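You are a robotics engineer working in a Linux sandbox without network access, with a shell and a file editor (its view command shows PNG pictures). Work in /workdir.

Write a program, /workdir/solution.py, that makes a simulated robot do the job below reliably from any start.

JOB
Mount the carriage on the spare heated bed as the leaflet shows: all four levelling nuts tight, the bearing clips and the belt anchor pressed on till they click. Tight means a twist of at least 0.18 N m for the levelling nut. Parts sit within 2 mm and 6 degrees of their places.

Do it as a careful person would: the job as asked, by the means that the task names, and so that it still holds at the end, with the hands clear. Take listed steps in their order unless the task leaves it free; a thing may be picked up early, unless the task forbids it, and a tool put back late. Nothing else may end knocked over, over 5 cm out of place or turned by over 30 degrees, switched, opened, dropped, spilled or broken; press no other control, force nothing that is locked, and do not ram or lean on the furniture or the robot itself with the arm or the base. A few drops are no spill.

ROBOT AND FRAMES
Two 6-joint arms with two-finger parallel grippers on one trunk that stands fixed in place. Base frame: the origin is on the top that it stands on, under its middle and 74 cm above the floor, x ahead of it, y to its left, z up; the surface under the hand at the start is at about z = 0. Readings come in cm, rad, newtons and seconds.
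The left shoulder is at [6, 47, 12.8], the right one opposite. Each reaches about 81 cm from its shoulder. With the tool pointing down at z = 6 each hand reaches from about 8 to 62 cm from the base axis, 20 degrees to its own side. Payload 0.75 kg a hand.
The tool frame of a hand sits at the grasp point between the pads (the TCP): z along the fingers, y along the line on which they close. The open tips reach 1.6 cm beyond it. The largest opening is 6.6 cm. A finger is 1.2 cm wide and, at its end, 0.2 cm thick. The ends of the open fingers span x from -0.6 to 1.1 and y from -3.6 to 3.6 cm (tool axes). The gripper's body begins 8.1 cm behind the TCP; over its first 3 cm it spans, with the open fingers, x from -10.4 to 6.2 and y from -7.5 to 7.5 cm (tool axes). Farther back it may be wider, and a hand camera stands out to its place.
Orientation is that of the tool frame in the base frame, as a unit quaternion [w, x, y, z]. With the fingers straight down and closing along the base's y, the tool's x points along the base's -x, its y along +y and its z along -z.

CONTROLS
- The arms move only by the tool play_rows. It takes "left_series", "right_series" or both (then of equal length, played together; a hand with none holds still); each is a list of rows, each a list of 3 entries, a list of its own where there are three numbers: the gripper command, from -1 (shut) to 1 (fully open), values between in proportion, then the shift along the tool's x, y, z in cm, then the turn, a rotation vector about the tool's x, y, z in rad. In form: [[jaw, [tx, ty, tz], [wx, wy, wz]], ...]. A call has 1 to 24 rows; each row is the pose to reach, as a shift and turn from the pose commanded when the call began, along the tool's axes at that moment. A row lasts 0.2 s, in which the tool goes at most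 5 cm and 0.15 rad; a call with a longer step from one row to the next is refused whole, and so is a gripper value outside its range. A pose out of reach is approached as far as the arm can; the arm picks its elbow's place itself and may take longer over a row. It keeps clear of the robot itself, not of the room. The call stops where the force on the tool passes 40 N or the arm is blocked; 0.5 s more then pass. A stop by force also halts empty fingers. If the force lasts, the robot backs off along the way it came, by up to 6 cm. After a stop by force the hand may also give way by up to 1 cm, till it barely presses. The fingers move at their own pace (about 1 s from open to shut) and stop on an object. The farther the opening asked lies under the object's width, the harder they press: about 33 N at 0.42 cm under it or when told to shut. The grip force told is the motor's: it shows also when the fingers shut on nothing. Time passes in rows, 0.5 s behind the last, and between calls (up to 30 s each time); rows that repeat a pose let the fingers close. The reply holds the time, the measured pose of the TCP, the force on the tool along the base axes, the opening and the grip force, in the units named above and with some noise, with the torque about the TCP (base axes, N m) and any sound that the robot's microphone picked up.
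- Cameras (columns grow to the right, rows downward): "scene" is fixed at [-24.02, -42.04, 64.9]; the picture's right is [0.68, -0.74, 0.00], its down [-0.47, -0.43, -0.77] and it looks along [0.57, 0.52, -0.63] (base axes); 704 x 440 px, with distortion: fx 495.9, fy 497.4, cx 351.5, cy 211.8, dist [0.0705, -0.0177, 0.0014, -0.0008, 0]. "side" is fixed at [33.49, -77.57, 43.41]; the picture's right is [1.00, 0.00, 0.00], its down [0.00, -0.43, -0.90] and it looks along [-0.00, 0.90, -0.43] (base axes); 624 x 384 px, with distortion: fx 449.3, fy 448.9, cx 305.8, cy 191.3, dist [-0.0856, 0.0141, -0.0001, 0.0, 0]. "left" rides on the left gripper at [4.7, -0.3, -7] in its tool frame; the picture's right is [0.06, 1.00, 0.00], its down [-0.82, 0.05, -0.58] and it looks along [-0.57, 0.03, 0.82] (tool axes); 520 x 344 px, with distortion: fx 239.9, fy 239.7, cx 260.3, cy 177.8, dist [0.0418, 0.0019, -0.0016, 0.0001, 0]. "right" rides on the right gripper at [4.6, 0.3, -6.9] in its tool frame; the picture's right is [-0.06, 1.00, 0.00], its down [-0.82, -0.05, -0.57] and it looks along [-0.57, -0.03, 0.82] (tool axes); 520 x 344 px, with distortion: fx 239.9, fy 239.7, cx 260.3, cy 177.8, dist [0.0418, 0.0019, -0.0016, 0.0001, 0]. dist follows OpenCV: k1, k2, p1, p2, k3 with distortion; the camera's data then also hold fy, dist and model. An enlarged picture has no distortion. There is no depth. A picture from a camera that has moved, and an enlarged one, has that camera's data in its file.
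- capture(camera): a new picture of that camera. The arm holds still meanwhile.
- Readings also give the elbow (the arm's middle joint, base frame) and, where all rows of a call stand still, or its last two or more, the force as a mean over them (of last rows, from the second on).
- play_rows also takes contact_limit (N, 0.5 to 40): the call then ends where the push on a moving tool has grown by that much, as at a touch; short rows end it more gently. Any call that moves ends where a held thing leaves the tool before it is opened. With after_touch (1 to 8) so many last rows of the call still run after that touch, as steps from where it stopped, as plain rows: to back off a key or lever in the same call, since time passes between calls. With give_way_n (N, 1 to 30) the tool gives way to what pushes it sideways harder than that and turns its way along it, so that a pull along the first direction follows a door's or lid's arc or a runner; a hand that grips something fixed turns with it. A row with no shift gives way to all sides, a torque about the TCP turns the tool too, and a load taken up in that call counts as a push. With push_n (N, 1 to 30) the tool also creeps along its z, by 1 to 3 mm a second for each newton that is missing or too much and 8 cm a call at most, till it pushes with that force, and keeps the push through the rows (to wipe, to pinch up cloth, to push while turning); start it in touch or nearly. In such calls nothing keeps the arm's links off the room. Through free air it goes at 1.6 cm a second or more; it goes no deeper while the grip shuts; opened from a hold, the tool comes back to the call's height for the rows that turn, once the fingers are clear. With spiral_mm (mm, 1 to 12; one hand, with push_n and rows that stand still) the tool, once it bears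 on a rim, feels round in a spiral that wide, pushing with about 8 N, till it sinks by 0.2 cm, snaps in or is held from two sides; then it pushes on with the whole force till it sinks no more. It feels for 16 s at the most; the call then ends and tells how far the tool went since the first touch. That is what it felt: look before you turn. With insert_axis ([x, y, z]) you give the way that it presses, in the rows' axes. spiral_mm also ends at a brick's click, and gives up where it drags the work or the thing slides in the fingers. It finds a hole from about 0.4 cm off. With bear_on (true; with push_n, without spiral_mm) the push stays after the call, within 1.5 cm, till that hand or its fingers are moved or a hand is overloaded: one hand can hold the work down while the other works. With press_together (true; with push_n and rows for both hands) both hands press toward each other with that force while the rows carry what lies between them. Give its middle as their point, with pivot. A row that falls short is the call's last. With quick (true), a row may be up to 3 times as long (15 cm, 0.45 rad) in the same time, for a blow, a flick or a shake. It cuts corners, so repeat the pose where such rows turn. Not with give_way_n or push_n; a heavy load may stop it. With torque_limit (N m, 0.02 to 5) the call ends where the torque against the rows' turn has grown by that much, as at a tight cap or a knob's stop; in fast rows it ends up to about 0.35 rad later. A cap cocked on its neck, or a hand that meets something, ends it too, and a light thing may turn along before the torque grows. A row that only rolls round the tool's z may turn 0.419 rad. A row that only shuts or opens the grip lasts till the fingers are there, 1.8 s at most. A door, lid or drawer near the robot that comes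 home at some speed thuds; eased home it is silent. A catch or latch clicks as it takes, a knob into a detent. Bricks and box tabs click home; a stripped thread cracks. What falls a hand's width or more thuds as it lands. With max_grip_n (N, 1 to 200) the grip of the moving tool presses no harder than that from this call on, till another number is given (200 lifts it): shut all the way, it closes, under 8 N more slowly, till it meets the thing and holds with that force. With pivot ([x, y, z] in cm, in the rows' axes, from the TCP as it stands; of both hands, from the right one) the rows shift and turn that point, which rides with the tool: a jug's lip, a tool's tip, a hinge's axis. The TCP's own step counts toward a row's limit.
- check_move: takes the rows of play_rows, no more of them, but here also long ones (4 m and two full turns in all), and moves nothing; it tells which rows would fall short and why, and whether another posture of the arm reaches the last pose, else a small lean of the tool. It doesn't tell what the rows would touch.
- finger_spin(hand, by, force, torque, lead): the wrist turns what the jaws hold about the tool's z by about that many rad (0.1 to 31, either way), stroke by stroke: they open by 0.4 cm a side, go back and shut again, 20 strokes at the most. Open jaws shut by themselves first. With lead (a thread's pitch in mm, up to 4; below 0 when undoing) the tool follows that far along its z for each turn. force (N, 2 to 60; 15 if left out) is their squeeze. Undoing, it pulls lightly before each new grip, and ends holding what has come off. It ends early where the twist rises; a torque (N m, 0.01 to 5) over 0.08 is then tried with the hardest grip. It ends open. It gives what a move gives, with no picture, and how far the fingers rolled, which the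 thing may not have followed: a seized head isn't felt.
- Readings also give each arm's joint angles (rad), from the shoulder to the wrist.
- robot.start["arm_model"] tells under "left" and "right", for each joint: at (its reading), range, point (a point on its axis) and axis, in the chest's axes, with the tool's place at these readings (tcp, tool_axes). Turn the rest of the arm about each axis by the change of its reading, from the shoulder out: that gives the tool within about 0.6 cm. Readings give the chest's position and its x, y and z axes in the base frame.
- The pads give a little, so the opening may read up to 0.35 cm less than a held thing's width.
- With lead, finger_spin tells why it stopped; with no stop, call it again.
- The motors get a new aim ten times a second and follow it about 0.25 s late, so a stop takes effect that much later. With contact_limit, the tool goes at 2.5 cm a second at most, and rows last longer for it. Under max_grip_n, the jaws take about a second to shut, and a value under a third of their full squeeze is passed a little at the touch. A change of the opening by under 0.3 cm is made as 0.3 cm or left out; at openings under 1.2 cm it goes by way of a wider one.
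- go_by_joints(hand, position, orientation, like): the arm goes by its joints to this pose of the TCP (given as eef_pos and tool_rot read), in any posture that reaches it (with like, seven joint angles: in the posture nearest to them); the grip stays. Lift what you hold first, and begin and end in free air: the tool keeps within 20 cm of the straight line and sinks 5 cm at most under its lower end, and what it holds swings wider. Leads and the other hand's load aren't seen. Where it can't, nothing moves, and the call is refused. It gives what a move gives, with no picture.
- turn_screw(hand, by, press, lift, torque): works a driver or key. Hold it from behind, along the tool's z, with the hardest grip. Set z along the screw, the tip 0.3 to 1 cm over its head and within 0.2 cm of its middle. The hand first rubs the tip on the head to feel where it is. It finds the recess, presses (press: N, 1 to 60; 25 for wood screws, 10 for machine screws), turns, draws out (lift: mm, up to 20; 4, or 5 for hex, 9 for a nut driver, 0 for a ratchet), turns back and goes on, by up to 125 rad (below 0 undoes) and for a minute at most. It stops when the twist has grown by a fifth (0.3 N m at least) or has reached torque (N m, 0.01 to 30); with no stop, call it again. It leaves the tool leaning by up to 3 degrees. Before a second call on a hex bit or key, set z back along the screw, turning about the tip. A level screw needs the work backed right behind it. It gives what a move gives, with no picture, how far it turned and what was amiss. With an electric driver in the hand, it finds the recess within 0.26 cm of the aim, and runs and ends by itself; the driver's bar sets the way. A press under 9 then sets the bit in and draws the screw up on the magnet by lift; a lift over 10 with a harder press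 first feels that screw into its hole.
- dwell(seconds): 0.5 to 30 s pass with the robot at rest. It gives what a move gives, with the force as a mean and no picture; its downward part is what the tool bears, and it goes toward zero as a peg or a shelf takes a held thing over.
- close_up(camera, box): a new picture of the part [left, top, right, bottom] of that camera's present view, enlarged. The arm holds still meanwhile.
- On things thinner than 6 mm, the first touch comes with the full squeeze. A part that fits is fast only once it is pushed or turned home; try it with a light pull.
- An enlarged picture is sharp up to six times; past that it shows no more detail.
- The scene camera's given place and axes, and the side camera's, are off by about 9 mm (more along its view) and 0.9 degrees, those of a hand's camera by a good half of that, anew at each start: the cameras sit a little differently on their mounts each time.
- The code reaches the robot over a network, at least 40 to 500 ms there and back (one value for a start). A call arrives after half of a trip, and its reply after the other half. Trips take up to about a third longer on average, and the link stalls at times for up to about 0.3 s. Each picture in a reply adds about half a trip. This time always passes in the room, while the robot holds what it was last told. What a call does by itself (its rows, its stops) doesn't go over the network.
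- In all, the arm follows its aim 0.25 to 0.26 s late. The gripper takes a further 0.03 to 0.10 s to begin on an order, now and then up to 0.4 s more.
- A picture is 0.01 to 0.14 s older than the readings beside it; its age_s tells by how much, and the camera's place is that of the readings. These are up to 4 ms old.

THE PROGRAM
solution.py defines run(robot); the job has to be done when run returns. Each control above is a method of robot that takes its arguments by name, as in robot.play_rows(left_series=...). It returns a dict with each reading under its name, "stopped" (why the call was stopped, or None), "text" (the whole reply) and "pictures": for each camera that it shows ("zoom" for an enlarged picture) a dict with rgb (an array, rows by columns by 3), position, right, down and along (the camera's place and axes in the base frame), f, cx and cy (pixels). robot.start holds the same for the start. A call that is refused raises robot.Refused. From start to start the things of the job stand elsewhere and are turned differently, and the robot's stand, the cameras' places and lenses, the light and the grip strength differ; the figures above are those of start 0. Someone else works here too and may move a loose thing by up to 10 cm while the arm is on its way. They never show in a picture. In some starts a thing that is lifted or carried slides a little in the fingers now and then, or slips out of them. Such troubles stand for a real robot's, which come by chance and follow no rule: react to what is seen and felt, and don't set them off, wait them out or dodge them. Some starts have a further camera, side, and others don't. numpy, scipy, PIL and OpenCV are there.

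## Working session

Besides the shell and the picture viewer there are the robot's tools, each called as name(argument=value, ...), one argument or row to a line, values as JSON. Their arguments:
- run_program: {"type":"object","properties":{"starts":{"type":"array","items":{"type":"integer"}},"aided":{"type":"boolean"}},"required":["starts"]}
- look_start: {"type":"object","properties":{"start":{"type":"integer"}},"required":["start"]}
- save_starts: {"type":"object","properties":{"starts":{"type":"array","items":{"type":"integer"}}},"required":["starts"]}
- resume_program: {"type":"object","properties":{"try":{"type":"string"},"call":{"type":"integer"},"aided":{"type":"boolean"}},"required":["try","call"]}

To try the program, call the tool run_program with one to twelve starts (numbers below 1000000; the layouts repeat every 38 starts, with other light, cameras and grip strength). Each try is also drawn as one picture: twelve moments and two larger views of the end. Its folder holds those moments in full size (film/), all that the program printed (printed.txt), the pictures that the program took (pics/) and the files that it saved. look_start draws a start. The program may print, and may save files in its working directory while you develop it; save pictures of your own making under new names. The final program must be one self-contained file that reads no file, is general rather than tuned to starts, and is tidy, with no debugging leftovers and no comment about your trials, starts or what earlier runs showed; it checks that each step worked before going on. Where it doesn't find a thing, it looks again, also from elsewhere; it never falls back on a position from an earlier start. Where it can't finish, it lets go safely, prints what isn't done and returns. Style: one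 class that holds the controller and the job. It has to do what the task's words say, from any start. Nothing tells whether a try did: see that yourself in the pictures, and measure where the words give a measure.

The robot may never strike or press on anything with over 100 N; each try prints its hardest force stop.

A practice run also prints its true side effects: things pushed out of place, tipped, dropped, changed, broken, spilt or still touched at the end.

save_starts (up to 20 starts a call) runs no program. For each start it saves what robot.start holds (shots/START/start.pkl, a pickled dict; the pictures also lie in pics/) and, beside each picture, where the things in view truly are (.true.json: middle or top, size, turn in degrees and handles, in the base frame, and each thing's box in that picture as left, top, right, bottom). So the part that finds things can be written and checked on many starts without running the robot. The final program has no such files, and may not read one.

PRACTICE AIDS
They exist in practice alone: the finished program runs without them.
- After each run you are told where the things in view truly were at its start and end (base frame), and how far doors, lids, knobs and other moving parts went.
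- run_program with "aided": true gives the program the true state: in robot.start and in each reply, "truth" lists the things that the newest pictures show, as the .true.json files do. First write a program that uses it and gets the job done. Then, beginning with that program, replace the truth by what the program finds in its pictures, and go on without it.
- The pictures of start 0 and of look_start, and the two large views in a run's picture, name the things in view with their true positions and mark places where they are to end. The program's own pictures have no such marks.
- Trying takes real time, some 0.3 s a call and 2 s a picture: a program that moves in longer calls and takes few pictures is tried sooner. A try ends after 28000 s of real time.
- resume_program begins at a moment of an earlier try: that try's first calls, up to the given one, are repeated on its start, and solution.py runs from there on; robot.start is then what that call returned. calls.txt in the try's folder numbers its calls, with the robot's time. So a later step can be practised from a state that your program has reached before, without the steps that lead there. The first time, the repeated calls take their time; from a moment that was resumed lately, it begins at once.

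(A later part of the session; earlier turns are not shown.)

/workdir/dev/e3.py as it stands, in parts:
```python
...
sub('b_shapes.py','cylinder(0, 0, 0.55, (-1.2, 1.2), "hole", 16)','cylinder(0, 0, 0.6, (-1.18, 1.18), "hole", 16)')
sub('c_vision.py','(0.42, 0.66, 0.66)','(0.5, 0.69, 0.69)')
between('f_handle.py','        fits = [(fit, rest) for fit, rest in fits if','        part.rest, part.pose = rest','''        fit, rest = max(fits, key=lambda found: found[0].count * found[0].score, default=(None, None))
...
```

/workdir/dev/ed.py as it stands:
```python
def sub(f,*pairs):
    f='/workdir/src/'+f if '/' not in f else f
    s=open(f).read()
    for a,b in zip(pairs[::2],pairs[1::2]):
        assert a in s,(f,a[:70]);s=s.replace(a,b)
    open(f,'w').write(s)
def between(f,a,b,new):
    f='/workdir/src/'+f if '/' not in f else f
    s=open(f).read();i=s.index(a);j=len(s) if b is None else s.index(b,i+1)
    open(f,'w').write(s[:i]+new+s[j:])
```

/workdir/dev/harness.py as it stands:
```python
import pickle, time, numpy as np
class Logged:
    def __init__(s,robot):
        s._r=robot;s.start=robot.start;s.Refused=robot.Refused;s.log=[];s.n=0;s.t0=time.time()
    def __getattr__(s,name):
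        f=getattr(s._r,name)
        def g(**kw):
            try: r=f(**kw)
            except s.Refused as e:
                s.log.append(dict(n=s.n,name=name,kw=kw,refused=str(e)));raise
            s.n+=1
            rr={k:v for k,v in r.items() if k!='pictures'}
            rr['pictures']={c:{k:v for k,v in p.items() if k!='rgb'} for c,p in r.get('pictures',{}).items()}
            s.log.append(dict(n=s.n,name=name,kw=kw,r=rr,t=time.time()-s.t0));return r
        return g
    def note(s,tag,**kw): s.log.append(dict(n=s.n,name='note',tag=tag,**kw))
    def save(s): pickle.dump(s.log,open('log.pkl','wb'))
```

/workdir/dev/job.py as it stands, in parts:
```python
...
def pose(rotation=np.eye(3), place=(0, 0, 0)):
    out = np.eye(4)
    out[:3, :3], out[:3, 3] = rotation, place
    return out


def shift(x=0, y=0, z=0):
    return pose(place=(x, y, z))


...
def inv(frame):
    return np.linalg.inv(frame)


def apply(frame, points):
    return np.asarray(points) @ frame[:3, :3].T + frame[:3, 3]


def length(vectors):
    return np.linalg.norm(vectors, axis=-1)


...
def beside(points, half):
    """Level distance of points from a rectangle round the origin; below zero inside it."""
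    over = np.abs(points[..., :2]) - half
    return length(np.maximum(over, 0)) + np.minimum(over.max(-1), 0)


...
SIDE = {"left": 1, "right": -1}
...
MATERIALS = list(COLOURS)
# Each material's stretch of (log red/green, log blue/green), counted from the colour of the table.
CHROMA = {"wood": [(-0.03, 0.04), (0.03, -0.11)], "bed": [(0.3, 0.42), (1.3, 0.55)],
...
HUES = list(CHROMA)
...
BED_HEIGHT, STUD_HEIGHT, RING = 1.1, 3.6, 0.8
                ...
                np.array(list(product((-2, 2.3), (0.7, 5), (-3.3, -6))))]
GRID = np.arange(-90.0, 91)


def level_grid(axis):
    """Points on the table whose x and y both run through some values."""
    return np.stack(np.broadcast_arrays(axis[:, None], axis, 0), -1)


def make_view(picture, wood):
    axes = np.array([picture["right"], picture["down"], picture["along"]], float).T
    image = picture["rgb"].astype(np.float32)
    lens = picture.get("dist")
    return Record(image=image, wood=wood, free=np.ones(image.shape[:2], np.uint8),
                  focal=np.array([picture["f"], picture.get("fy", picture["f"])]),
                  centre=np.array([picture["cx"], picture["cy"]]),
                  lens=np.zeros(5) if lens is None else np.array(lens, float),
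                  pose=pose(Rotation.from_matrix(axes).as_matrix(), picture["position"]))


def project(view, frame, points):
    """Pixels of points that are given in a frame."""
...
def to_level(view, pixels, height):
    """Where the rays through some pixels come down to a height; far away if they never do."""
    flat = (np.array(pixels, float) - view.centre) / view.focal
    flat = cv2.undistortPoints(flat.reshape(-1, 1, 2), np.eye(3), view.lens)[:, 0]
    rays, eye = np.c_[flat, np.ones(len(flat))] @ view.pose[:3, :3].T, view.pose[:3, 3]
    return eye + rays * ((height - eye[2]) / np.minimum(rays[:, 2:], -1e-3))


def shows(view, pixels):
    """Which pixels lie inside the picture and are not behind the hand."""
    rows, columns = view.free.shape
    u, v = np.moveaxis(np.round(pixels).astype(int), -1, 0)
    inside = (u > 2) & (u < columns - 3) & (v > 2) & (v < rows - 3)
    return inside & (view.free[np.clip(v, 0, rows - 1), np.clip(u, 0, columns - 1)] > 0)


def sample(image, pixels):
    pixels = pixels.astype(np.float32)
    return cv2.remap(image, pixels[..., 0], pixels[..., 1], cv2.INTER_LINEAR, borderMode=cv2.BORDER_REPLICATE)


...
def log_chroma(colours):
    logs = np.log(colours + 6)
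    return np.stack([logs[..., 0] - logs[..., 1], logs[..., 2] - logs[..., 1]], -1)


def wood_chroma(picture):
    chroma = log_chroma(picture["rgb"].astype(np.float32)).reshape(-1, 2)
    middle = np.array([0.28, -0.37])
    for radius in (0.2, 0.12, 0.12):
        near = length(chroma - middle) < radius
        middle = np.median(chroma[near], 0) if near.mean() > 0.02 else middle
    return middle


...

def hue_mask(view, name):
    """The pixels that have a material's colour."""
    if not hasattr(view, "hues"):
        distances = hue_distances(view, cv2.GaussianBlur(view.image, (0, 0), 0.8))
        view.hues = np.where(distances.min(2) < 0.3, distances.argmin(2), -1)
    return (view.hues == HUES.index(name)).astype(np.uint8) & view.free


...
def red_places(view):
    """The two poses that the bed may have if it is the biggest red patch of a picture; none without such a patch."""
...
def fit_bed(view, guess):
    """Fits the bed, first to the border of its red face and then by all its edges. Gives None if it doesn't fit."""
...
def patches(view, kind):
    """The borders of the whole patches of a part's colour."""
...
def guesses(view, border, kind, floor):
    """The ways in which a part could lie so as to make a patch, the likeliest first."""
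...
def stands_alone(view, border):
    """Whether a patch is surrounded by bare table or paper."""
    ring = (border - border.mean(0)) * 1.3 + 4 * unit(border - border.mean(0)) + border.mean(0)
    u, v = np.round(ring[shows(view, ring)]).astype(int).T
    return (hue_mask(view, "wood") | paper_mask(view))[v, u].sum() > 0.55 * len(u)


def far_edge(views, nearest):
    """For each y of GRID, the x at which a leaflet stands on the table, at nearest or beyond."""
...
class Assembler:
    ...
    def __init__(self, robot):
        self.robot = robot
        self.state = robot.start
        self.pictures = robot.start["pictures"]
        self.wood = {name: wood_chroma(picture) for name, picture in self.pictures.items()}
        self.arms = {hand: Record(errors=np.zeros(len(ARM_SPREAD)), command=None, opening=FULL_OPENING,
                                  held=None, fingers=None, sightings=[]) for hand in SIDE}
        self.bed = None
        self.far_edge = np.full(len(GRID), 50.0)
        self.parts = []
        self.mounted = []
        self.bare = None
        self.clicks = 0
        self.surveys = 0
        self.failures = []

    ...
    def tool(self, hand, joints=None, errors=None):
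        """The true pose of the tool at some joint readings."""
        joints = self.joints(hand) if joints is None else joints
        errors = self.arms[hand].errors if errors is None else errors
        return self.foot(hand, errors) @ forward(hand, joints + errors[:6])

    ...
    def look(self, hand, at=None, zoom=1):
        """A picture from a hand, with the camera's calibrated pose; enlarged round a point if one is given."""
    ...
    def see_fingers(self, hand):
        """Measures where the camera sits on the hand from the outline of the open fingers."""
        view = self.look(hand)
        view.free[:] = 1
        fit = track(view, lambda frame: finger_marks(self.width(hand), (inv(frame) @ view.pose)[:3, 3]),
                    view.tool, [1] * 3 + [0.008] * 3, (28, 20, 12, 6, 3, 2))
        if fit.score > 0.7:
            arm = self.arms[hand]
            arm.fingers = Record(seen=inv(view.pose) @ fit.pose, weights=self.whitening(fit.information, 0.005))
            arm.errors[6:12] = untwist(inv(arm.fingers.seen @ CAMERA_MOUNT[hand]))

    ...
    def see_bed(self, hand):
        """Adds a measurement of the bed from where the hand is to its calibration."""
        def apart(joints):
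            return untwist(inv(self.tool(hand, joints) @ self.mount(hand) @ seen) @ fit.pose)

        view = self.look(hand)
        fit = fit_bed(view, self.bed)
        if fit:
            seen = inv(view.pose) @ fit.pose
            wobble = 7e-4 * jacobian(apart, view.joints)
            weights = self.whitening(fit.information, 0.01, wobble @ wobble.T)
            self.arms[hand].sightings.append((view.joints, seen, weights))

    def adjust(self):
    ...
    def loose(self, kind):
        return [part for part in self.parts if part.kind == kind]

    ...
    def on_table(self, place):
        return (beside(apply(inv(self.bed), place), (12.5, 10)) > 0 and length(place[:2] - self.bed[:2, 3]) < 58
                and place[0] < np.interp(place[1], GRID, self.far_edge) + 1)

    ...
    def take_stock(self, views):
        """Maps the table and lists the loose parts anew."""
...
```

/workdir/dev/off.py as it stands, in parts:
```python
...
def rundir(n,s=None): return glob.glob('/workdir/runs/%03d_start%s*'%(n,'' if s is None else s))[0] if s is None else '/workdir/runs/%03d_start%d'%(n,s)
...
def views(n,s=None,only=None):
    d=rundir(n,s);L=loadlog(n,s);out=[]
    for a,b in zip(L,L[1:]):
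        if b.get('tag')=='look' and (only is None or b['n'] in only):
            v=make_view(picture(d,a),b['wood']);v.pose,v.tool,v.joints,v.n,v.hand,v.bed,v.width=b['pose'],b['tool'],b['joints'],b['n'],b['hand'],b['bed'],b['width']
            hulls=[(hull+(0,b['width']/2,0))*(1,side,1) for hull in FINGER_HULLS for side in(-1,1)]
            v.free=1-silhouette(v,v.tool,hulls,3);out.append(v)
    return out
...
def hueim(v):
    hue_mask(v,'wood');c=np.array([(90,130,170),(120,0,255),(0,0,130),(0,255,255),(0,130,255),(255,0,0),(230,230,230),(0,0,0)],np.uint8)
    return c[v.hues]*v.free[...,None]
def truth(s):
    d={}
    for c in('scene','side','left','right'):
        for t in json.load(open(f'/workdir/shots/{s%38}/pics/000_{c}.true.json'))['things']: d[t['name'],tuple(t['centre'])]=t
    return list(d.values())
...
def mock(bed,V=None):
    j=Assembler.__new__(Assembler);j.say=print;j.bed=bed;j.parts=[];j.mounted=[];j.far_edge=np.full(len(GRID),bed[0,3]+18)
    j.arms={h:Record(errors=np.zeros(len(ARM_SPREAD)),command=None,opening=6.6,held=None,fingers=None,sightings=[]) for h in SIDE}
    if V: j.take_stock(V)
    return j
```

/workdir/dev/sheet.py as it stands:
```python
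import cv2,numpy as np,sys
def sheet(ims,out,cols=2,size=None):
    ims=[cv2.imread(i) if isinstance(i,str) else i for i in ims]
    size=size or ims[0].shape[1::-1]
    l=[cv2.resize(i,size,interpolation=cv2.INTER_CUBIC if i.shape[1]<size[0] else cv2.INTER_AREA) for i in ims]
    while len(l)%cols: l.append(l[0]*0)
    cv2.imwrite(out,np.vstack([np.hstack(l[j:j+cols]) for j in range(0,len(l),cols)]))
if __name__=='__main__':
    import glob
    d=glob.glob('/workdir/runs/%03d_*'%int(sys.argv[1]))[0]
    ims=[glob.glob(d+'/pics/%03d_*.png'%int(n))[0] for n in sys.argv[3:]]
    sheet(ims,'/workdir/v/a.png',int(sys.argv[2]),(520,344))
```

View /workdir/v/a.png

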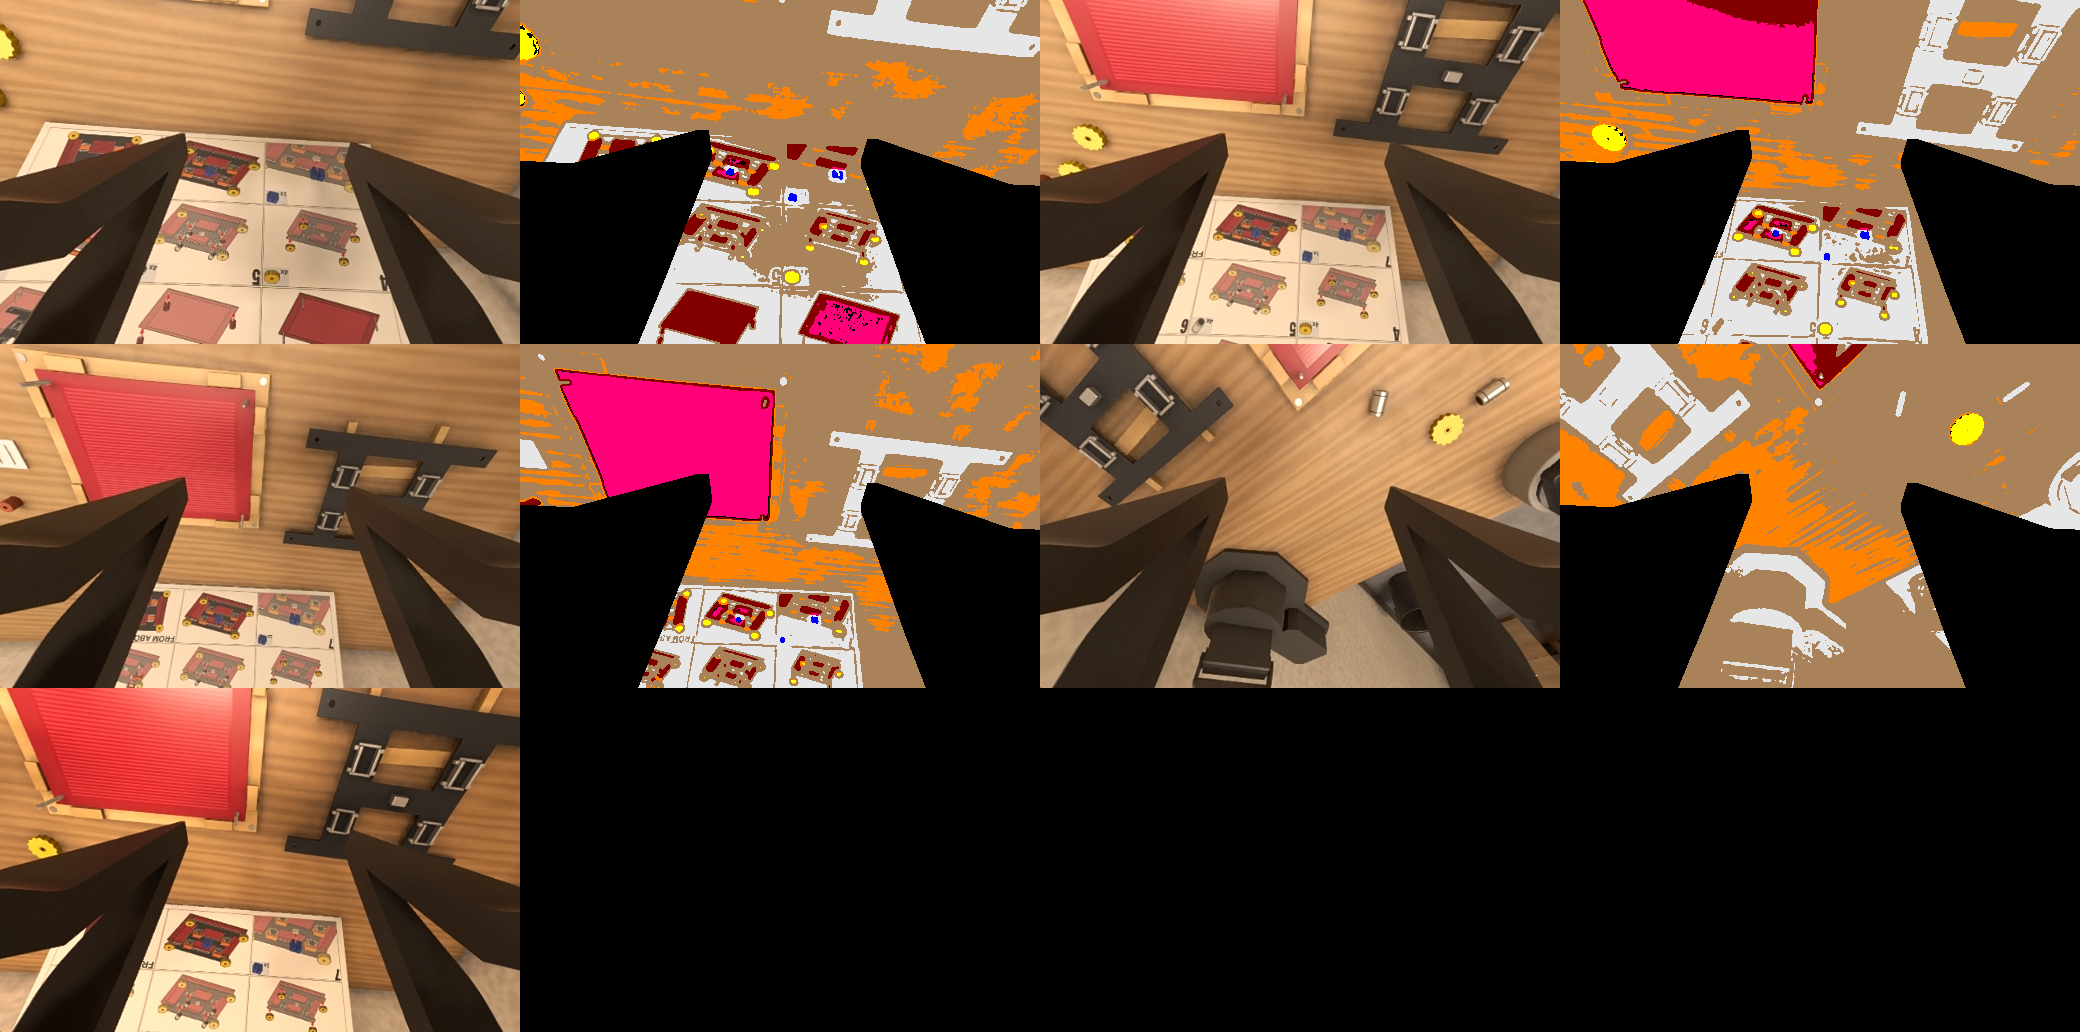

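```bash
cd /workdir/dev; cat > cache_surveys.py <<'E'
from off import *
import re
out={}
for d in sorted(glob.glob('/workdir/runs/0[34]*_start*')):
    n,s=os.path.basename(d).split('_start');n=int(n)
    if not s.isdigit() or not os.path.exists(d+'/log.pkl') or not os.path.exists(d+'/dev.txt'): continue
    s=int(s)
    first=open(d+'/dev.txt').readline()
    if "('ca'" not in first: continue
    N=int(first[1:].split()[0])
    try: V=views(n,s,range(0,N+1))
    except Exception as e: print(d,e); continue
    S=[v for v in V if v.bed is not None and abs(v.tool[2,3]/-v.tool[2,2]-23)<1.5]
    C=[v for v in V if v.bed is not None and length(v.tool[:3,3]-v.bed[:3,3])<23 and abs(v.tool[2,3]/-v.tool[2,2]-23)>=1.5]
    for v in V: v.image=v.image.astype(np.uint8)
    out[s]=dict(run=n,S=S,C=C,bed=V[-1].bed,first=[v for v in V if v.bed is None])
    print(n,s,len(S),len(C),end=' | ')
pickle.dump({s:{k:([vars(v) for v in x] if isinstance(x,list) else x) for k,x in o.items()} for s,o in out.items()},open('/workdir/dev/surveys.pkl','wb'))
E
python cache_surveys.py; ls -la surveys.pkl; df -h /workdir | tail -1; cat ../mk.sh; ls . exp
```

```text
33 1 10 19 | 33 13 10 18 | 33 2 10 18 | 33 22 10 19 | 33 9 10 18 | 36 41 10 19 | 36 43 10 18 | 36 47 10 18 | 36 51 10 19 | 36 52 10 18 | 36 60 10 19 | 36 67 10 18 | 36 74 10 19 | 40 105 10 18 | 40 111 10 19 | 40 112 10 18 | 40 80 10 19 | 40 82 10 20 | 40 83 10 18 | 40 84 10 18 | 40 86 10 18 | 40 88 10 18 | 40 89 10 18 | 40 94 10 18 | 40 98 10 18 | 41 0 10 18 | 41 1 10 19 | 42 49 10 18 | 42 53 10 18 | 42 54 10 19 | 42 55 10 18 | 42 57 10 21 | 42 58 10 19 | 42 59 10 18 | 42 61 10 19 | 42 62 10 18 | 42 63 10 18 | 42 89 10 18 | 42 94 10 18 | 43 127 10 18 | 43 26 10 19 | 43 27 10 19 | 43 28 10 18 | 43 29 10 18 | 43 30 10 18 | 43 31 10 19 | 43 32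 10 19 | 43 33 10 19 | 43 34 10 18 | 43 37 10 18 | 43 48 10 19 | 44 127 10 18 | 44 27 10 19 | 45 0 10 19 | 45 127 10 18 | 46 141 10 18 | 46 152 10 18 | 46 153 10 18 | 46 154 10 18 | 46 155 10 18 | 46 156 10 19 | 46 157 10 22 | 46 158 10 19 | 46 159 10 18 | 46 160 10 18 | 46 161 10 19 | 46 165 10 19 | -rw-r--r-- 1 agent agent 1259927362 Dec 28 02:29 surveys.pkl
/dev/vda        252G  9.0G   73G  11% /
#!/bin/bash
cd /workdir; cat src/[a-z]_*.py > dev/job.py; cat dev/job.py dev/trailer.py dev/exp/common.py dev/exp/$1.py > solution.py; python -c "import ast;ast.parse(open('solution.py').read())"; wc -l dev/job.py
.:
__pycache__
base.py
bcases.pkl
beds.pkl
beds2.pkl
beds2.py
c2.py
cache_surveys.py
cal1.pkl
cal1.py
cal2.py
cal3.py
calp.pkl
col.py
cover.py
dims.py
e1.py
e2.py
e3.py
ed.py
exp
fb2.py
fing.py
fing2.py
fing3.py
fitbed.py
fitgeo.py
fr1.py
fs.py
g.py
gc.pkl
geo.py
harness.py
job.py
job_old.py
kin.py
kin0.py
kp.py
nutp.py
off.py
p1.py
p2.py
p3.py
p4.py
plan.py
plot.py
rf.py
sh1.py
sh2.py
sh3.py
sheet.py
sk.py
sk2.pkl
sk2.py
sl.py
slides.py
sm.sh
st.py
sum.sh
surveys.pkl
t1.py
t2.py
t27.py
t3.py
t4.py
t5.py
t6.py
t7.py
t8.py
t9.py
trailer.py
vis0.py

exp:
common.py
e1.py
e2.py
e3.py
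e4.py
e5.py
e6.py
e7.py
e8.py
full.py
```

```bash
cd /workdir/dev; cat > sv.py <<'E'
from off import *
D=pickle.load(open('/workdir/dev/surveys.pkl','rb'))
def mk(d,wood=None):
    v=Record(**d);v.image=v.image.astype(np.float32)
    if wood is not None: v.wood=wood
    return v
def ring(v,bed):
    cells=level_grid(np.arange(-20,20.1,0.5)).reshape(-1,3)
    cells=cells[beside(cells,(12.5,10))>1.5]
    px=project(v,bed@shift(z=-BED_HEIGHT),cells)
    c=sample(v.image,px[None])[0][shows(v,px)]
    return c
def ref(o,h):
    c=np.concatenate([ring(mk(d),o['bed']) for d in o['C'] if d['hand']==h and d['tool'][2,3]<21])
    c=c[(c[:,0]<250)&(c[:,0]>70)]
    ch=log_chroma(c);m=np.median(ch,0)
    for r in (0.12,0.12): m=np.median(ch[length(ch-m)<r],0)
    return m,np.median(ch,0),len(c)
if __name__=='__main__':
    R=[]
    for s,o in D.items():
        for h in SIDE:
            old=[d['wood'] for d in o['S'] if d['hand']==h][0]
            m,med,n=ref(o,h);R.append((s,h,old,m,med,n))
    d=np.array([r[3]-r[2] for r in R]);print(d.mean(0),d.std(0),np.array([r[3] for r in R]).mean(0),np.array([r[3] for r in R]).std(0),np.array([r[3] for r in R]).min(0),np.array([r[3] for r in R]).max(0))
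    for h in SIDE: print(h,np.array([r[3]-r[2] for r in R if r[1]==h]).mean(0),np.array([r[3]-r[4] for r in R if r[1]==h]).std(0))
    for r in sorted(R,key=lambda r:-length(r[3]-r[2]))[:16]: print(*r)
E
python sv.py
```

```text
[-0.   -0.02] [0.01 0.03] [ 0.29 -0.41] [0.04 0.04] [ 0.16 -0.54] [ 0.43 -0.32]
left [-0.01 -0.  ] [0. 0.]
right [ 0.   -0.03] [0. 0.]
141 left [ 0.3  -0.34] [ 0.39 -0.54] [ 0.39 -0.54] 14911
141 right [ 0.3  -0.44] [ 0.31 -0.49] [ 0.31 -0.49] 15178
89 right [ 0.42 -0.44] [ 0.43 -0.49] [ 0.43 -0.49] 14407
59 right [ 0.24 -0.34] [ 0.25 -0.38] [ 0.25 -0.38] 15524
55 right [ 0.32 -0.44] [ 0.33 -0.48] [ 0.33 -0.48] 15174
9 right [ 0.32 -0.4 ] [ 0.33 -0.44] [ 0.33 -0.44] 14564
159 right [ 0.23 -0.4 ] [ 0.24 -0.44] [ 0.24 -0.44] 14684
27 right [ 0.27 -0.35] [ 0.27 -0.39] [ 0.27 -0.39] 15308
88 right [ 0.3  -0.38] [ 0.31 -0.42] [ 0.31 -0.42] 14389
80 right [ 0.28 -0.33] [ 0.29 -0.37] [ 0.29 -0.37] 15244
29 right [ 0.31 -0.38] [ 0.31 -0.42] [ 0.31 -0.42] 14701
58 right [ 0.23 -0.35] [ 0.24 -0.38] [ 0.24 -0.38] 15139
53 right [ 0.23 -0.35] [ 0.23 -0.39] [ 0.23 -0.39] 13287
111 right [ 0.29 -0.41] [ 0.3  -0.44] [ 0.3  -0.44] 13840
105 right [ 0.3  -0.41] [ 0.31 -0.44] [ 0.31 -0.44] 14632
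13 right [ 0.31 -0.39] [ 0.32 -0.43] [ 0.32 -0.43] 15187
```

```bash
cd /workdir/dev; cat > sv2.py <<'E'
from sv import *
import job,sys
from multiprocessing import Pool
NAMES={'silicone spacer':'spacer','levelling nut':'nut','linear bearing':'bearing','bearing clip':'clip','belt anchor':'anchor'}
def one(s):
    o=D[s];W={h:(ref(o,h)[1]+np.array(OFF) if MODE else None) for h in SIDE}
    S=[mk(d,W[d['hand']]) for d in o['S']]
    j=mock(o['bed']);j.surveys=0;j.failures=[]
    T=truth(s);c=[t for t in T if t['name']=='bed carriage'][0]
    first=open(rundir(o['run'],s)+'/dev.txt').readline()
    j.take_stock(S)
    miss=[];extra=[]
    for name,k in NAMES.items():
        t=[np.array(x['centre'][:2]) for x in T if x['name']==name];f=[p.pose[:2,3] for p in j.loose(k)]
        un=[x for x in t if not any(length(x-y)<2.2 for y in f)]
        fx=[y for y in f if not any(length(x-y)<2.2 for x in t) and length(y-c['centre'][:2])>13]
        free=(1 if k=='anchor' else 4)-len(t)
        miss+=[(k,*x.round().tolist()) for x in un]+[(k,'?')]*max(0,free-len(fx))
        if len(fx)>free: extra.append((k,len(fx)-free,[tuple(y.round().tolist()) for y in fx]))
    return s,miss,extra,j.far_edge,j.bare
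MODE=int(sys.argv[1]);OFF=(0,float(sys.argv[2]))
with Pool(2) as p: R=p.map(one,list(D))
pickle.dump(R,open('/workdir/dev/sv_%s.pkl'%sys.argv[3],'wb'))
from collections import Counter
print('miss',Counter(m[0] for r in R for m in r[1]),'extra',Counter(k for r in R for e in r[2] for k in [e[0]]*e[1]))
if len(sys.argv)>4:
    for r in R:
        if r[1] or r[2]: print(r[0],'MISS',r[1],'EXTRA',r[2])
E
time python sv2.py 0 0 old v | cut -c1-220; python sv2.py 1 0 ring;  python sv2.py 1 0.02 ring2
```

```text
miss Counter({'clip': 7, 'bearing': 4, 'anchor': 2, 'nut': 2, 'spacer': 1}) extra Counter({'bearing': 28, 'clip': 3, 'anchor': 1, 'spacer': 1})
1 MISS [] EXTRA [('bearing', 1, [(7.0, 14.0)])]
13 MISS [('clip', '?')] EXTRA []
22 MISS [('spacer', 20.0, 10.0), ('anchor', '?')] EXTRA [('bearing', 1, [(15.0, 9.0)])]
51 MISS [] EXTRA [('bearing', 1, [(13.0, 6.0)])]
60 MISS [('clip', 32.0, -33.0), ('anchor', '?')] EXTRA []
67 MISS [] EXTRA [('bearing', 1, [(17.0, 20.0)])]
74 MISS [] EXTRA [('bearing', 1, [(58.0, 5.0)])]
111 MISS [('bearing', 16.0, 12.0)] EXTRA [('bearing', 1, [(57.0, 14.0)])]
80 MISS [] EXTRA [('bearing', 1, [(13.0, 6.0)])]
84 MISS [('bearing', 13.0, 21.0)] EXTRA []
98 MISS [] EXTRA [('bearing', 1, [(57.0, 9.0)])]
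49 MISS [] EXTRA [('bearing', 1, [(9.0, 14.0)])]
53 MISS [] EXTRA [('bearing', 1, [(15.0, 9.0)])]
58 MISS [('clip', 21.0, 12.0), ('clip', 52.0, -31.0)] EXTRA []
59 MISS [('bearing', 6.0, 6.0)] EXTRA [('bearing', 1, [(59.0, 23.0)]), ('anchor', 1, [(55.0, 9.0), (54.0, 7.0)])]
28 MISS [] EXTRA [('bearing', 1, [(54.0, 22.0)])]
30 MISS [] EXTRA [('bearing', 2, [(8.0, 16.0), (0.0, -9.0)])]
32 MISS [] EXTRA [('bearing', 1, [(58.0, -4.0)])]
33 MISS [] EXTRA [('bearing', 1, [(21.0, 8.0)])]
48 MISS [('clip', 22.0, -8.0)] EXTRA []
141 MISS [('bearing', 20.0, 13.0)] EXTRA [('spacer', 1, [(61.0, 22.0)]), ('bearing', 2, [(71.0, 30.0), (65.0, 29.0)]), ('clip', 3, [(47.0, 22.0), (38.0, 53.0), (26.0, 23.0), (19.0, -1.0)])]
152 MISS [('clip', 22.0, -7.0)] EXTRA [('bearing', 1, [(55.0, 14.0)])]
153 MISS [('nut', 10.0, 12.0), ('clip', '?')] EXTRA [('bearing', 2, [(8.0, 14.0), (1.0, -8.0)])]
154 MISS [('nut', 47.0, 5.0)] EXTRA [('bearing', 1, [(14.0, 13.0)])]
156 MISS [] EXTRA [('bearing', 1, [(15.0, 9.0)])]
157 MISS [] EXTRA [('bearing', 2, [(9.0, 19.0), (10.0, 15.0)])]
159 MISS [] EXTRA [('bearing', 1, [(12.0, 9.0)])]
160 MISS [] EXTRA [('bearing', 2, [(10.0, 19.0), (11.0, 15.0)])]
miss Counter({'clip': 8, 'bearing': 3, 'anchor': 2, 'nut': 2}) extra Counter({'bearing': 31, 'anchor': 1})
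miss Counter({'clip': 7, 'anchor': 2, 'nut': 2, 'bearing': 1}) extra Counter({'bearing': 18, 'anchor': 2})
real	1m14.190s
user	2m12.428s
sys	0m3.839s
```

```bash
cd /workdir/dev; cat > sv3.py <<'E'
from sv import *
ims=[]
for s in (153,157,49,127,47,141,34,43,80,13,58):
    o=D[s]
    for h in SIDE:
        w=ref(o,h)[1]+(0,0.02);B=[]
        for d in o['S']:
            if d['hand']!=h: continue
            v=mk(d,w);im=cv2.GaussianBlur(v.image,(0,0),.8);m=(im[...,0]>248)&(im[...,1]<245)&(v.free>0)&(im[...,1]>150)
            B.append((log_chroma(im[m])-w)[:,1])
        B=np.concatenate(B)
        if len(B)>8000: print(s,h,w,len(B),np.percentile(B,[0.5,2,10,50,90,99]))
for s,P in ((60,(32,-33)),(58,(21,12)),(58,(52,-31)),(48,(22,-8)),(152,(22,-7)),(153,(10,12)),(154,(47,5))):
    o=D[s];P=np.r_[P,1.0];row=[]
    for d in o['S']:
        v=mk(d,ref(o,d['hand'])[1]+(0,0.02));p=project(v,np.eye(4),P)
        if apply(inv(v.pose),P)[2]>3 and shows(v,p[None])[0]:
            x,y=p.astype(int)+30;pad=lambda a:cv2.copyMakeBorder(a,30,30,30,30,0)[y-30:y+30,x-30:x+30]
            c=cv2.resize(pad(v.image[...,::-1].astype(np.uint8)),None,fx=2.5,fy=2.5,interpolation=0);hh=cv2.resize(pad(hueim(v)),None,fx=2.5,fy=2.5,interpolation=0)
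            cv2.putText(c,'%d %d'%(s,v.n),(3,15),0,.5,(0,0,0),1);ims.append(np.r_[c,hh])
sheet(ims,'/workdir/v/a.png',10)
E
python sv3.py
```

```text
153 right [ 0.28 -0.39] 237734 [-0.38 -0.14 -0.04  0.    0.08  0.32]
157 left [ 0.28 -0.34] 38928 [-0.33 -0.07  0.01  0.26  0.38  0.4 ]
49 left [ 0.23 -0.34] 19814 [-0.08 -0.05  0.    0.26  0.37  0.38]
127 left [ 0.28 -0.34] 24600 [-0.54 -0.41 -0.03  0.23  0.28  0.3 ]
127 right [ 0.28 -0.35] 8071 [-0.82 -0.73 -0.6  -0.27  0.3   0.33]
47 left [ 0.29 -0.43] 35699 [-0.55 -0.31 -0.02  0.28  0.29  0.39]
47 right [ 0.29 -0.43] 46188 [-1.24 -1.05 -0.24  0.02  0.27  0.54]
141 left [ 0.39 -0.52] 28535 [-0.51 -0.47 -0.02  0.29  0.29  0.36]
34 right [ 0.27 -0.38] 59117 [-0.89 -0.64 -0.07  0.02  0.25  0.53]
43 right [ 0.29 -0.44] 30060 [-1.27 -1.   -0.35  0.06  0.3   0.32]
80 right [ 0.29 -0.35] 50247 [-0.98 -0.47 -0.08  0.05  0.3   0.5 ]
13 left [ 0.26 -0.37] 26381 [-0.15 -0.05  0.02  0.14  0.3   0.37]
13 right [ 0.32 -0.41] 21567 [-0.68 -0.56 -0.25  0.32  0.38  0.51]
58 right [ 0.24 -0.36] 18391 [-0.75 -0.65 -0.25  0.03  0.3   0.51]
```

View /workdir/v/a.png

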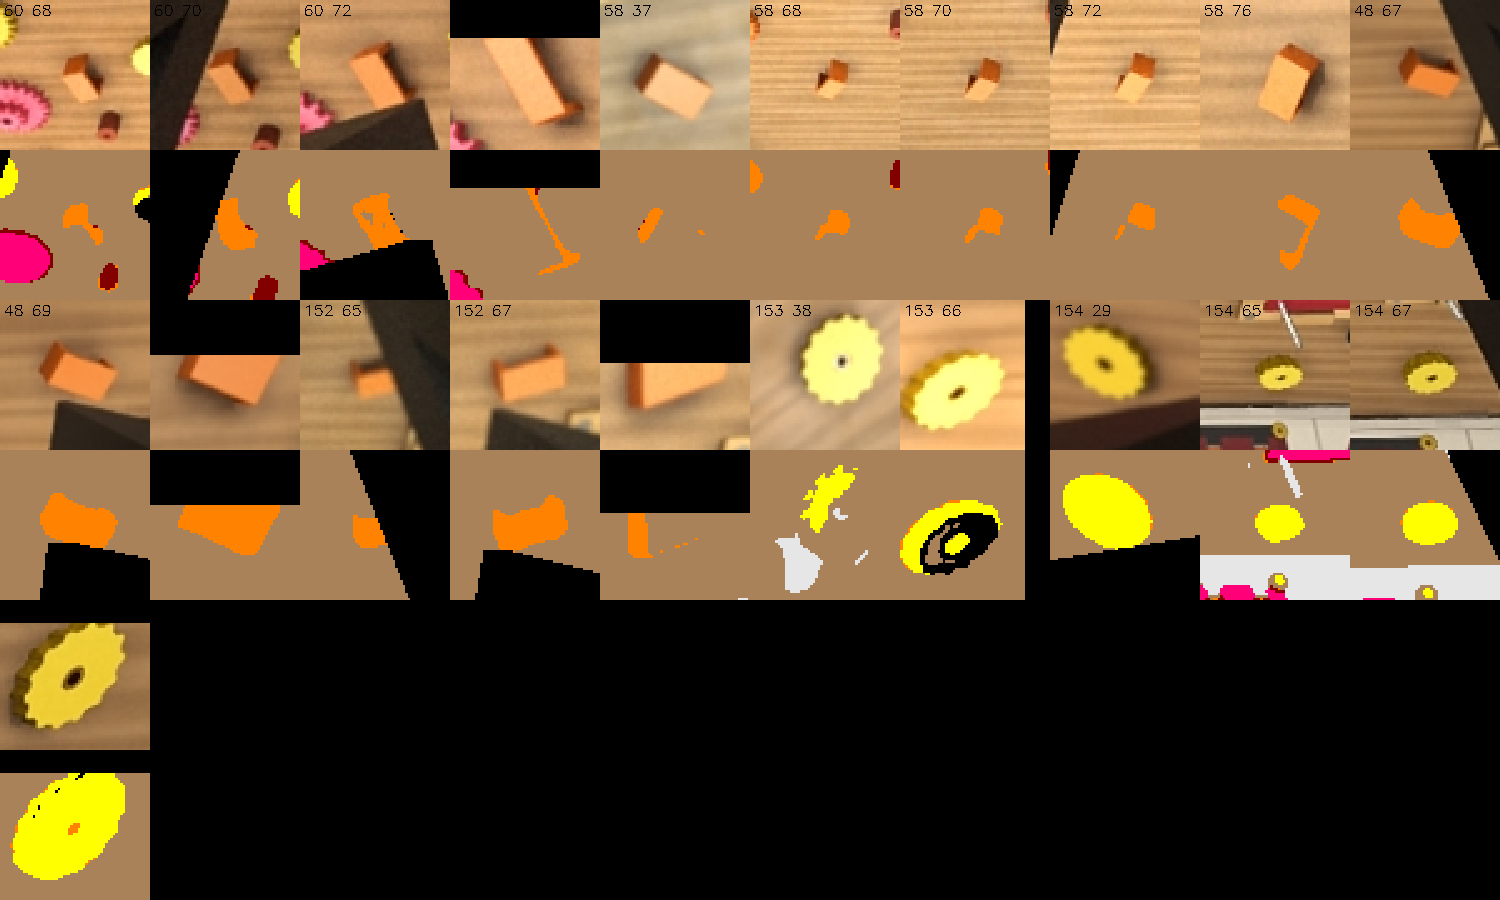

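```bash
cd /workdir; cp -r src src_046; cat dev/ed.py; cat dev/trailer.py | head -90; grep -n "wood" src/*.py | grep -v "^src/c_vision" | cut -c1-170
```

```text
def sub(f,*pairs):
    f='/workdir/src/'+f if '/' not in f else f
    s=open(f).read()
    for a,b in zip(pairs[::2],pairs[1::2]):
        assert a in s,(f,a[:70]);s=s.replace(a,b)
    open(f,'w').write(s)
def between(f,a,b,new):
    f='/workdir/src/'+f if '/' not in f else f
    s=open(f).read();i=s.index(a);j=len(s) if b is None else s.index(b,i+1)
    open(f,'w').write(s[:i]+new+s[j:])


import sys; sys.path.insert(0,'/workdir/dev')
import harness, copy, traceback
np.set_printoptions(precision=2,suppress=True,linewidth=200)
RESUME=None
class Dev(Assembler):
    def say(self,*a):
        with open('dev.txt','a') as f: print('[%d %.0fs]'%(self.robot.n,self.state['clock']),*a,file=f)
    def look(self,hand,*a,**k):
        v=super().look(hand,*a,**k);v.n=self.robot.n
        self.robot.note('look',hand=hand,pose=v.pose,tool=v.tool,joints=v.joints,width=self.width(hand),wood=v.wood,bed=self.bed);return v
    def follow(self,hand,path,**k):
        q0=self.joints(hand);c0=self.arms[hand].command.copy();r=super().follow(hand,path,**k);h=self.arms[hand].held
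        self.robot.note('follow',hand=hand,q0=q0,c0=c0,path=np.array(path),q=self.joints(hand),c=self.arms[hand].command.copy(),held=h and h.kind)
        return r
    def call(self,control,**k):
        r=super().call(control,**k)
        x={k:v for k,v in r.items() if v and not k.startswith(('left_','right_','chest','pictures','truth','text','clock','stopped in','stops so','hardest')) and 'joints allow' not in k}
        if x and 'torque grew' not in str(x): self.say('NOTE',control,str(x)[:250])
        return r
    def snapshot(self,name):
        pickle_state={k:v for k,v in vars(self).items() if k not in('robot','state')}
        harness.pickle.dump((self.robot.n,pickle_state),open('snap_%s.pkl'%name,'wb'))
    def restore(self,path):
        n,st=harness.pickle.load(open(path,'rb'));vars(self).update(st)
        for p in self.parts+self.mounted+[a.held for a in self.arms.values()]:
            if p is not None and p.kind=='carriage': p.rest=CARRIAGE
            if p is not None and p.kind in RESTS: p.rest=min(RESTS[p.kind],key=lambda r:np.abs(r.frame[:3,:3]-p.rest.frame[:3,:3]).sum())
        self.robot.n=n
_ts=track_shape
def track_shape(view,body,*a,**k):
    f=_ts(view,body,*a,**k)
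    JOB.robot.note('fit',view=getattr(view,'n',None),pose=f.pose,score=f.score,count=f.count,edges=getattr(f,'edges',None));return f
def run(robot):
    global JOB
    robot=harness.Logged(robot)
    if RESUME: JOB=job=Dev.__new__(Dev);job.robot=robot;job.state=robot.start;job.restore(RESUME)
    else: JOB=job=Dev(robot)
    try: experiment(job)
    except Exception: traceback.print_exc(file=sys.stdout)
    finally:
        robot.save();print('press',job.state.get('hardest press of base, trunk or arm so far'),'stops',job.state.get('stops so far'))
src/b_shapes.py:5:COLOURS = {"wood": (190, 135, 85), "nest": (225, 175, 105), "bed": (190, 40, 55), "black": (50, 48, 48),
src/b_shapes.py:10:CHROMA = {"wood": [(-0.03, 0.04), (0.03, -0.11)], "bed": [(0.3, 0.42), (1.3, 0.55)],
src/b_shapes.py:76:    "nut": [cylinder(0, 0, 1.68, (0.01, 0.99), "nut"), cylinder(0, 0, 0.39, (0.005, 0.995), "wood", 16),
src/d_control.py:54:        self.wood = {name: wood_chroma(picture) for name, picture in self.pictures.items()}
src/d_control.py:329:            whole = make_view(self.pictures[hand], self.wood[hand])
src/d_control.py:334:        view = make_view(picture, self.wood[hand])
src/d_control.py:417:        views = [make_view(picture, self.wood[name]) for name, picture in self.pictures.items()]
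src/f_handle.py:301:            solids = [solid for solid in moved(part.pose, part.rest.solids) if solid[2] not in ("hole", "wood")]
```

```bash
cd /workdir/dev; cat > e_fix.py <<'E'
from ed import *
between('b_shapes.py','# Each material\'s stretch','HUES = ','''# The table's (log red/green, log blue/green) in a camera with no cast, and each material's stretch counted from that.
WOOD = np.array([0.29, -0.41])
CHROMA = {"wood": [(-0.03, 0.06), (0.03, -0.09)], "bed": [(0.3, 0.44), (1.3, 0.57)],
          "spacer": [(0.36, 0.12), (0.62, -0.12)], "nut": [(-0.2, -0.48), (-0.05, -1.58)],
          "clip": [(0.16, -0.13), (0.5, -0.98)], "anchor": [(-0.35, 0.82), (-0.9, 1.27)],
          "bearing": [(-0.16, 0.22), (-0.3, 0.44)]}
''')
between('c_vision.py','def wood_chroma','def hue_mask','''def table_chroma(view, bed):
    """Samples of the table's colour from round the bed, where it is neither overexposed nor dark."""
    cells = level_grid(np.arange(-20, 20.1, 0.5))
    pixels = project(view, bed @ shift(z=-BED_HEIGHT), cells)
    colours = sample(view.image, pixels)[shows(view, pixels) & (beside(cells, (12.5, 10)) > 1.5)]
    return log_chroma(colours[(colours[:, 0] > 70) & (colours[:, 0] < OVEREXPOSED)])


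def hue_distances(view, colours):
    """How far colours lie from each material of CHROMA."""
    chroma = (log_chroma(colours) - view.wood).astype(np.float32)[..., None, :]
    start, end = np.array(list(CHROMA.values()), np.float32).transpose(1, 0, 2)
    # A part is pale only where it shines; in the shade such a colour is wood that the part lights up.
    shade = np.clip(np.log(np.percentile(view.image[::4, ::4, 0], 75) / (colours[..., 0] + 6)), 0, 1)[..., None]
    burnt = colours[..., None, :2] > OVEREXPOSED
    along = ((chroma - start) * (end - start)).sum(-1) / length(end - start) ** 2
    along = np.clip(along, 0.7 * shade * np.equal(HUES, "clip"),
                    1 + (shade - 0.4 * burnt[..., 0]) * np.equal(HUES, "wood"))
    miss = chroma - start - along[..., None] * (end - start)
    # An overexposed red or green may truly be brighter than it reads.
    return length(np.where(burnt & (miss * (1, -1) < 0), 0.25 * miss, miss))


''')
sub('c_vision.py','GRID = np.arange(-90.0, 91)\n','GRID = np.arange(-90.0, 91)\nOVEREXPOSED = 248\n','def make_view(picture, wood):','def make_view(picture, wood=WOOD):')
sub('d_control.py','''        self.wood = {name: wood_chroma(picture) for name, picture in self.pictures.items()}
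''','','''held=None, fingers=None, sightings=[]) for hand in SIDE}''','''held=None, fingers=None, sightings=[], wood=WOOD, swatches=[]) for hand in SIDE}''',
'make_view(self.pictures[hand], self.wood[hand])','make_view(self.pictures[hand])','make_view(picture, self.wood[hand])','make_view(picture, self.arms[hand].wood)',
'''        views = [make_view(picture, self.wood[name]) for name, picture in self.pictures.items()]
        places = [guess[:2, 3] for view in views for guess in red_places(view)[:1]]
''','''        places = [guess[:2, 3] for picture in self.pictures.values() for guess in red_places(make_view(picture))[:1]]
''',
'''        """Adds a measurement of the bed from where the hand is to its calibration."""''','''        """Adds to a hand's calibration what it sees from where it is: the bed's pose and the table's colour."""''',
'''        view = self.look(hand)
        fit = fit_bed(view, self.bed)
''','''        arm, view = self.arms[hand], self.look(hand)
        fit = fit_bed(view, self.bed)
''',
'''            self.arms[hand].sightings.append((view.joints, seen, weights))
''','''            arm.sightings.append((view.joints, seen, weights))
            arm.swatches += list(table_chroma(view, fit.pose))
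            arm.wood = np.median(arm.swatches, 0) if len(arm.swatches) > 2000 else WOOD
''')
E
python e_fix.py; cd ..; cat src/[a-z]_*.py > dev/job.py; grep -n "def beside" -A4 src/a_geometry.py; cd dev; python sv2.py 1 0 new v | cut -c1-200
```

```text
67:def beside(points, half):
68-    """Level distance of points from a rectangle round the origin; below zero inside it."""
69-    over = np.abs(points[..., :2]) - half
70-    return length(np.maximum(over, 0)) + np.minimum(over.max(-1), 0)
71-
miss Counter({'clip': 4, 'anchor': 2, 'bearing': 1, 'nut': 1}) extra Counter({'bearing': 20, 'anchor': 2, 'clip': 1})
13 MISS [] EXTRA [('clip', 1, [(48.0, -20.0), (48.0, -10.0)])]
2 MISS [] EXTRA [('bearing', 1, [(11.0, -14.0)])]
22 MISS [('anchor', '?')] EXTRA []
9 MISS [] EXTRA [('bearing', 1, [(12.0, -14.0)])]
60 MISS [('clip', 32.0, -33.0), ('anchor', '?')] EXTRA []
74 MISS [] EXTRA [('bearing', 1, [(58.0, 5.0)])]
111 MISS [] EXTRA [('bearing', 1, [(57.0, 14.0)])]
98 MISS [] EXTRA [('bearing', 1, [(57.0, 9.0)])]
55 MISS [] EXTRA [('bearing', 1, [(15.0, 14.0)])]
58 MISS [('clip', 21.0, 12.0)] EXTRA []
59 MISS [('bearing', 6.0, 6.0)] EXTRA [('bearing', 1, [(59.0, 23.0)]), ('anchor', 1, [(55.0, 9.0), (54.0, 7.0)])]
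26 MISS [] EXTRA [('anchor', 1, [(21.0, -6.0), (19.0, -6.0)])]
28 MISS [] EXTRA [('bearing', 2, [(54.0, 23.0), (10.0, 15.0)])]
30 MISS [] EXTRA [('bearing', 2, [(0.0, -9.0), (-0.0, -13.0)])]
32 MISS [] EXTRA [('bearing', 1, [(58.0, -4.0)])]
37 MISS [] EXTRA [('bearing', 1, [(55.0, -1.0)])]
48 MISS [('clip', 22.0, -8.0)] EXTRA []
152 MISS [('clip', 22.0, -7.0)] EXTRA [('bearing', 1, [(55.0, 14.0)])]
153 MISS [] EXTRA [('bearing', 2, [(1.0, -14.0), (11.0, -14.0)])]
154 MISS [('nut', 47.0, 5.0)] EXTRA [('bearing', 1, [(10.0, 14.0)])]
157 MISS [] EXTRA [('bearing', 2, [(9.0, 19.0), (10.0, 15.0)])]
160 MISS [] EXTRA [('bearing', 1, [(10.0, 19.0)])]
```

```bash
cd /workdir/dev; cat > sv4.py <<'E'
from sv import *
for s,k in ((154,'nut'),(22,'anchor'),(60,'anchor'),(59,'anchor')):
    o=D[s];W={h:ref(o,h)[1] for h in SIDE};S=[mk(d,W[d['hand']]) for d in o['S']]
    j=mock(o['bed']);j.surveys=0;j.failures=[];j.take_stock(S)
    print(s,o['bed'][:2,3],j.far_edge[50:130:4])
    for v in S:
        for b in patches(v,k):
            g=guesses(v,b,k,0)
            p=to_level(v,[b.mean(0)],.8)[0]
            if p[0]>44 or k=='anchor': print('  ',v.n,p[:2],len(b),stands_alone(v,b),[round(float(x.share),2) for x in g][:1],j.on_table(p),round(length(p-v.pose[:3,3])))
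E
python sv4.py; grep -h "picked anchor" ../runs/*_start60/dev.txt ../runs/*_start22/dev.txt ../runs/*_start59/dev.txt| cut -c1-100
```

```text
154 [29.89 13.05] [52.5 74.5 74.5 74.5 74.5 74.5 74.5 74.5 74.5 52.5 52.5 52.5 52.5 52.5 52.5 52.5 52.5 52.5 52.5 52.5]
   27 [76.75 19.39] 40 True [] False 42
   27 [59.13 15.33] 28 True [] False 33
   27 [57.81 -0.53] 29 True [] False 40
   27 [56.92  5.79] 27 True [] False 36
   27 [55.5  19.09] 24 True [] False 31
   27 [53.77 10.47] 27 False [] False 33
   27 [52.86  3.93] 24 True [] True 36
   29 [88.99 19.38] 30 True [] False 62
   29 [62.64 15.25] 20 True [] False 41
   29 [57.14 19.06] 18 False [] False 37
   31 [55.63 10.44] 16 False [] False 45
   65 [46.78  5.11] 47 True [0.93] True 57
   67 [65.62 15.71] 16 True [] False 68
   67 [46.8   5.07] 56 True [0.92] True 49
   69 [65.1   1.53] 16 True [] False 53
   69 [65.25 11.03] 17 False [] False 57
   71 [62.14  1.49] 22 True [] False 43
   71 [54.01 -1.2 ] 17 False [] False 37
   73 [53.58 -1.3 ] 23 False [] False 33
   73 [54.7  14.46] 28 False [] False 42
   73 [53.69  6.47] 23 False [] False 37
22 [35.21  7.99] [80.5 80.5 80.5 80.5 80.5 80.5 80.5 67.5 56.5 56.5 56.5 56.5 56.5 56.5 56.5 56.5 56.5 57.5 57.5 63.5]
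   29 [65.99 19.17] 31 True [0.37] False 36
   29 [61.66 25.91] 39 False [0.41] False 34
   29 [60.37 -4.83] 25 False [] False 42
   31 [69.51 19.19] 26 True [0.42] False 46
   31 [63.43 25.96] 33 False [0.48] False 42
   31 [63.79 10.16] 23 False [0.33] False 43
   33 [72.74 19.21] 22 True [0.43] False 58
   33 [65.19 25.96] 29 False [0.51] False 52
   33 [65.58 10.22] 20 False [0.35] False 53
60 [35.3  8. ] [80.5 80.5 80.5 80.5 80.5 80.5 80.5 72.5 56.5 56.5 56.5 56.5 56.5 56.5 56.5 56.5 56.5 57.5 57.5 63.5]
   30 [66.   19.23] 33 True [0.4] False 35
   30 [61.6  26.04] 41 False [0.41] False 34
   30 [60.3 -5. ] 25 False [] False 41
   32 [69.76 19.17] 27 True [0.42] False 46
   32 [63.59 25.95] 35 False [0.47] False 41
   32 [63.85 10.04] 25 False [0.33] False 42
   34 [73.54 19.11] 23 True [0.42] False 58
   34 [65.59 25.92] 29 False [0.45] False 51
   34 [65.92 10.  ] 20 False [0.38] False 52
59 [34.74 18.08] [57.5 57.5 79.5 79.5 79.5 79.5 79.5 79.5 79.5 79.5 79.5 58.5 58.5 58.5 58.5 58.5 58.5 58.5 57.5 57.5]
   28 [67.35 35.14] 31 True [0.4] False 37
   28 [63.64 25.45] 27 False [0.3] False 35
   28 [54.9   8.25] 92 True [0.85] True 38
   30 [70.86 35.17] 26 True [0.41] False 48
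   30 [65.61 25.48] 24 False [0.36] False 44
   30 [64.21 41.1 ] 33 False [0.43] False 44
   32 [74.24 35.18] 22 True [0.43] False 59
   32 [67.72 25.44] 20 False [0.34] False 54
   32 [66.03 41.12] 30 False [0.5] False 53
   67 [54.97  7.34] 40 True [0.9] True 65
   69 [54.72  7.36] 46 True [0.91] True 56
   69 [ 25.25 -37.67] 119 True [] True 44
   75 [54.06  7.5 ] 72 True [0.87] True 37
[1514 2313s] picked anchor [53.75  7.11  0.  ] [0.7  0.04 2.89] 1.81 left (-20, 180) [0. 0. 0.] [-0.
[1542 2352s] picked anchor [18.05  0.34  0.07] [0.33 0.02 2.48] 1.83 left (0, 180) [0. 0. 0.] [-0.02
```

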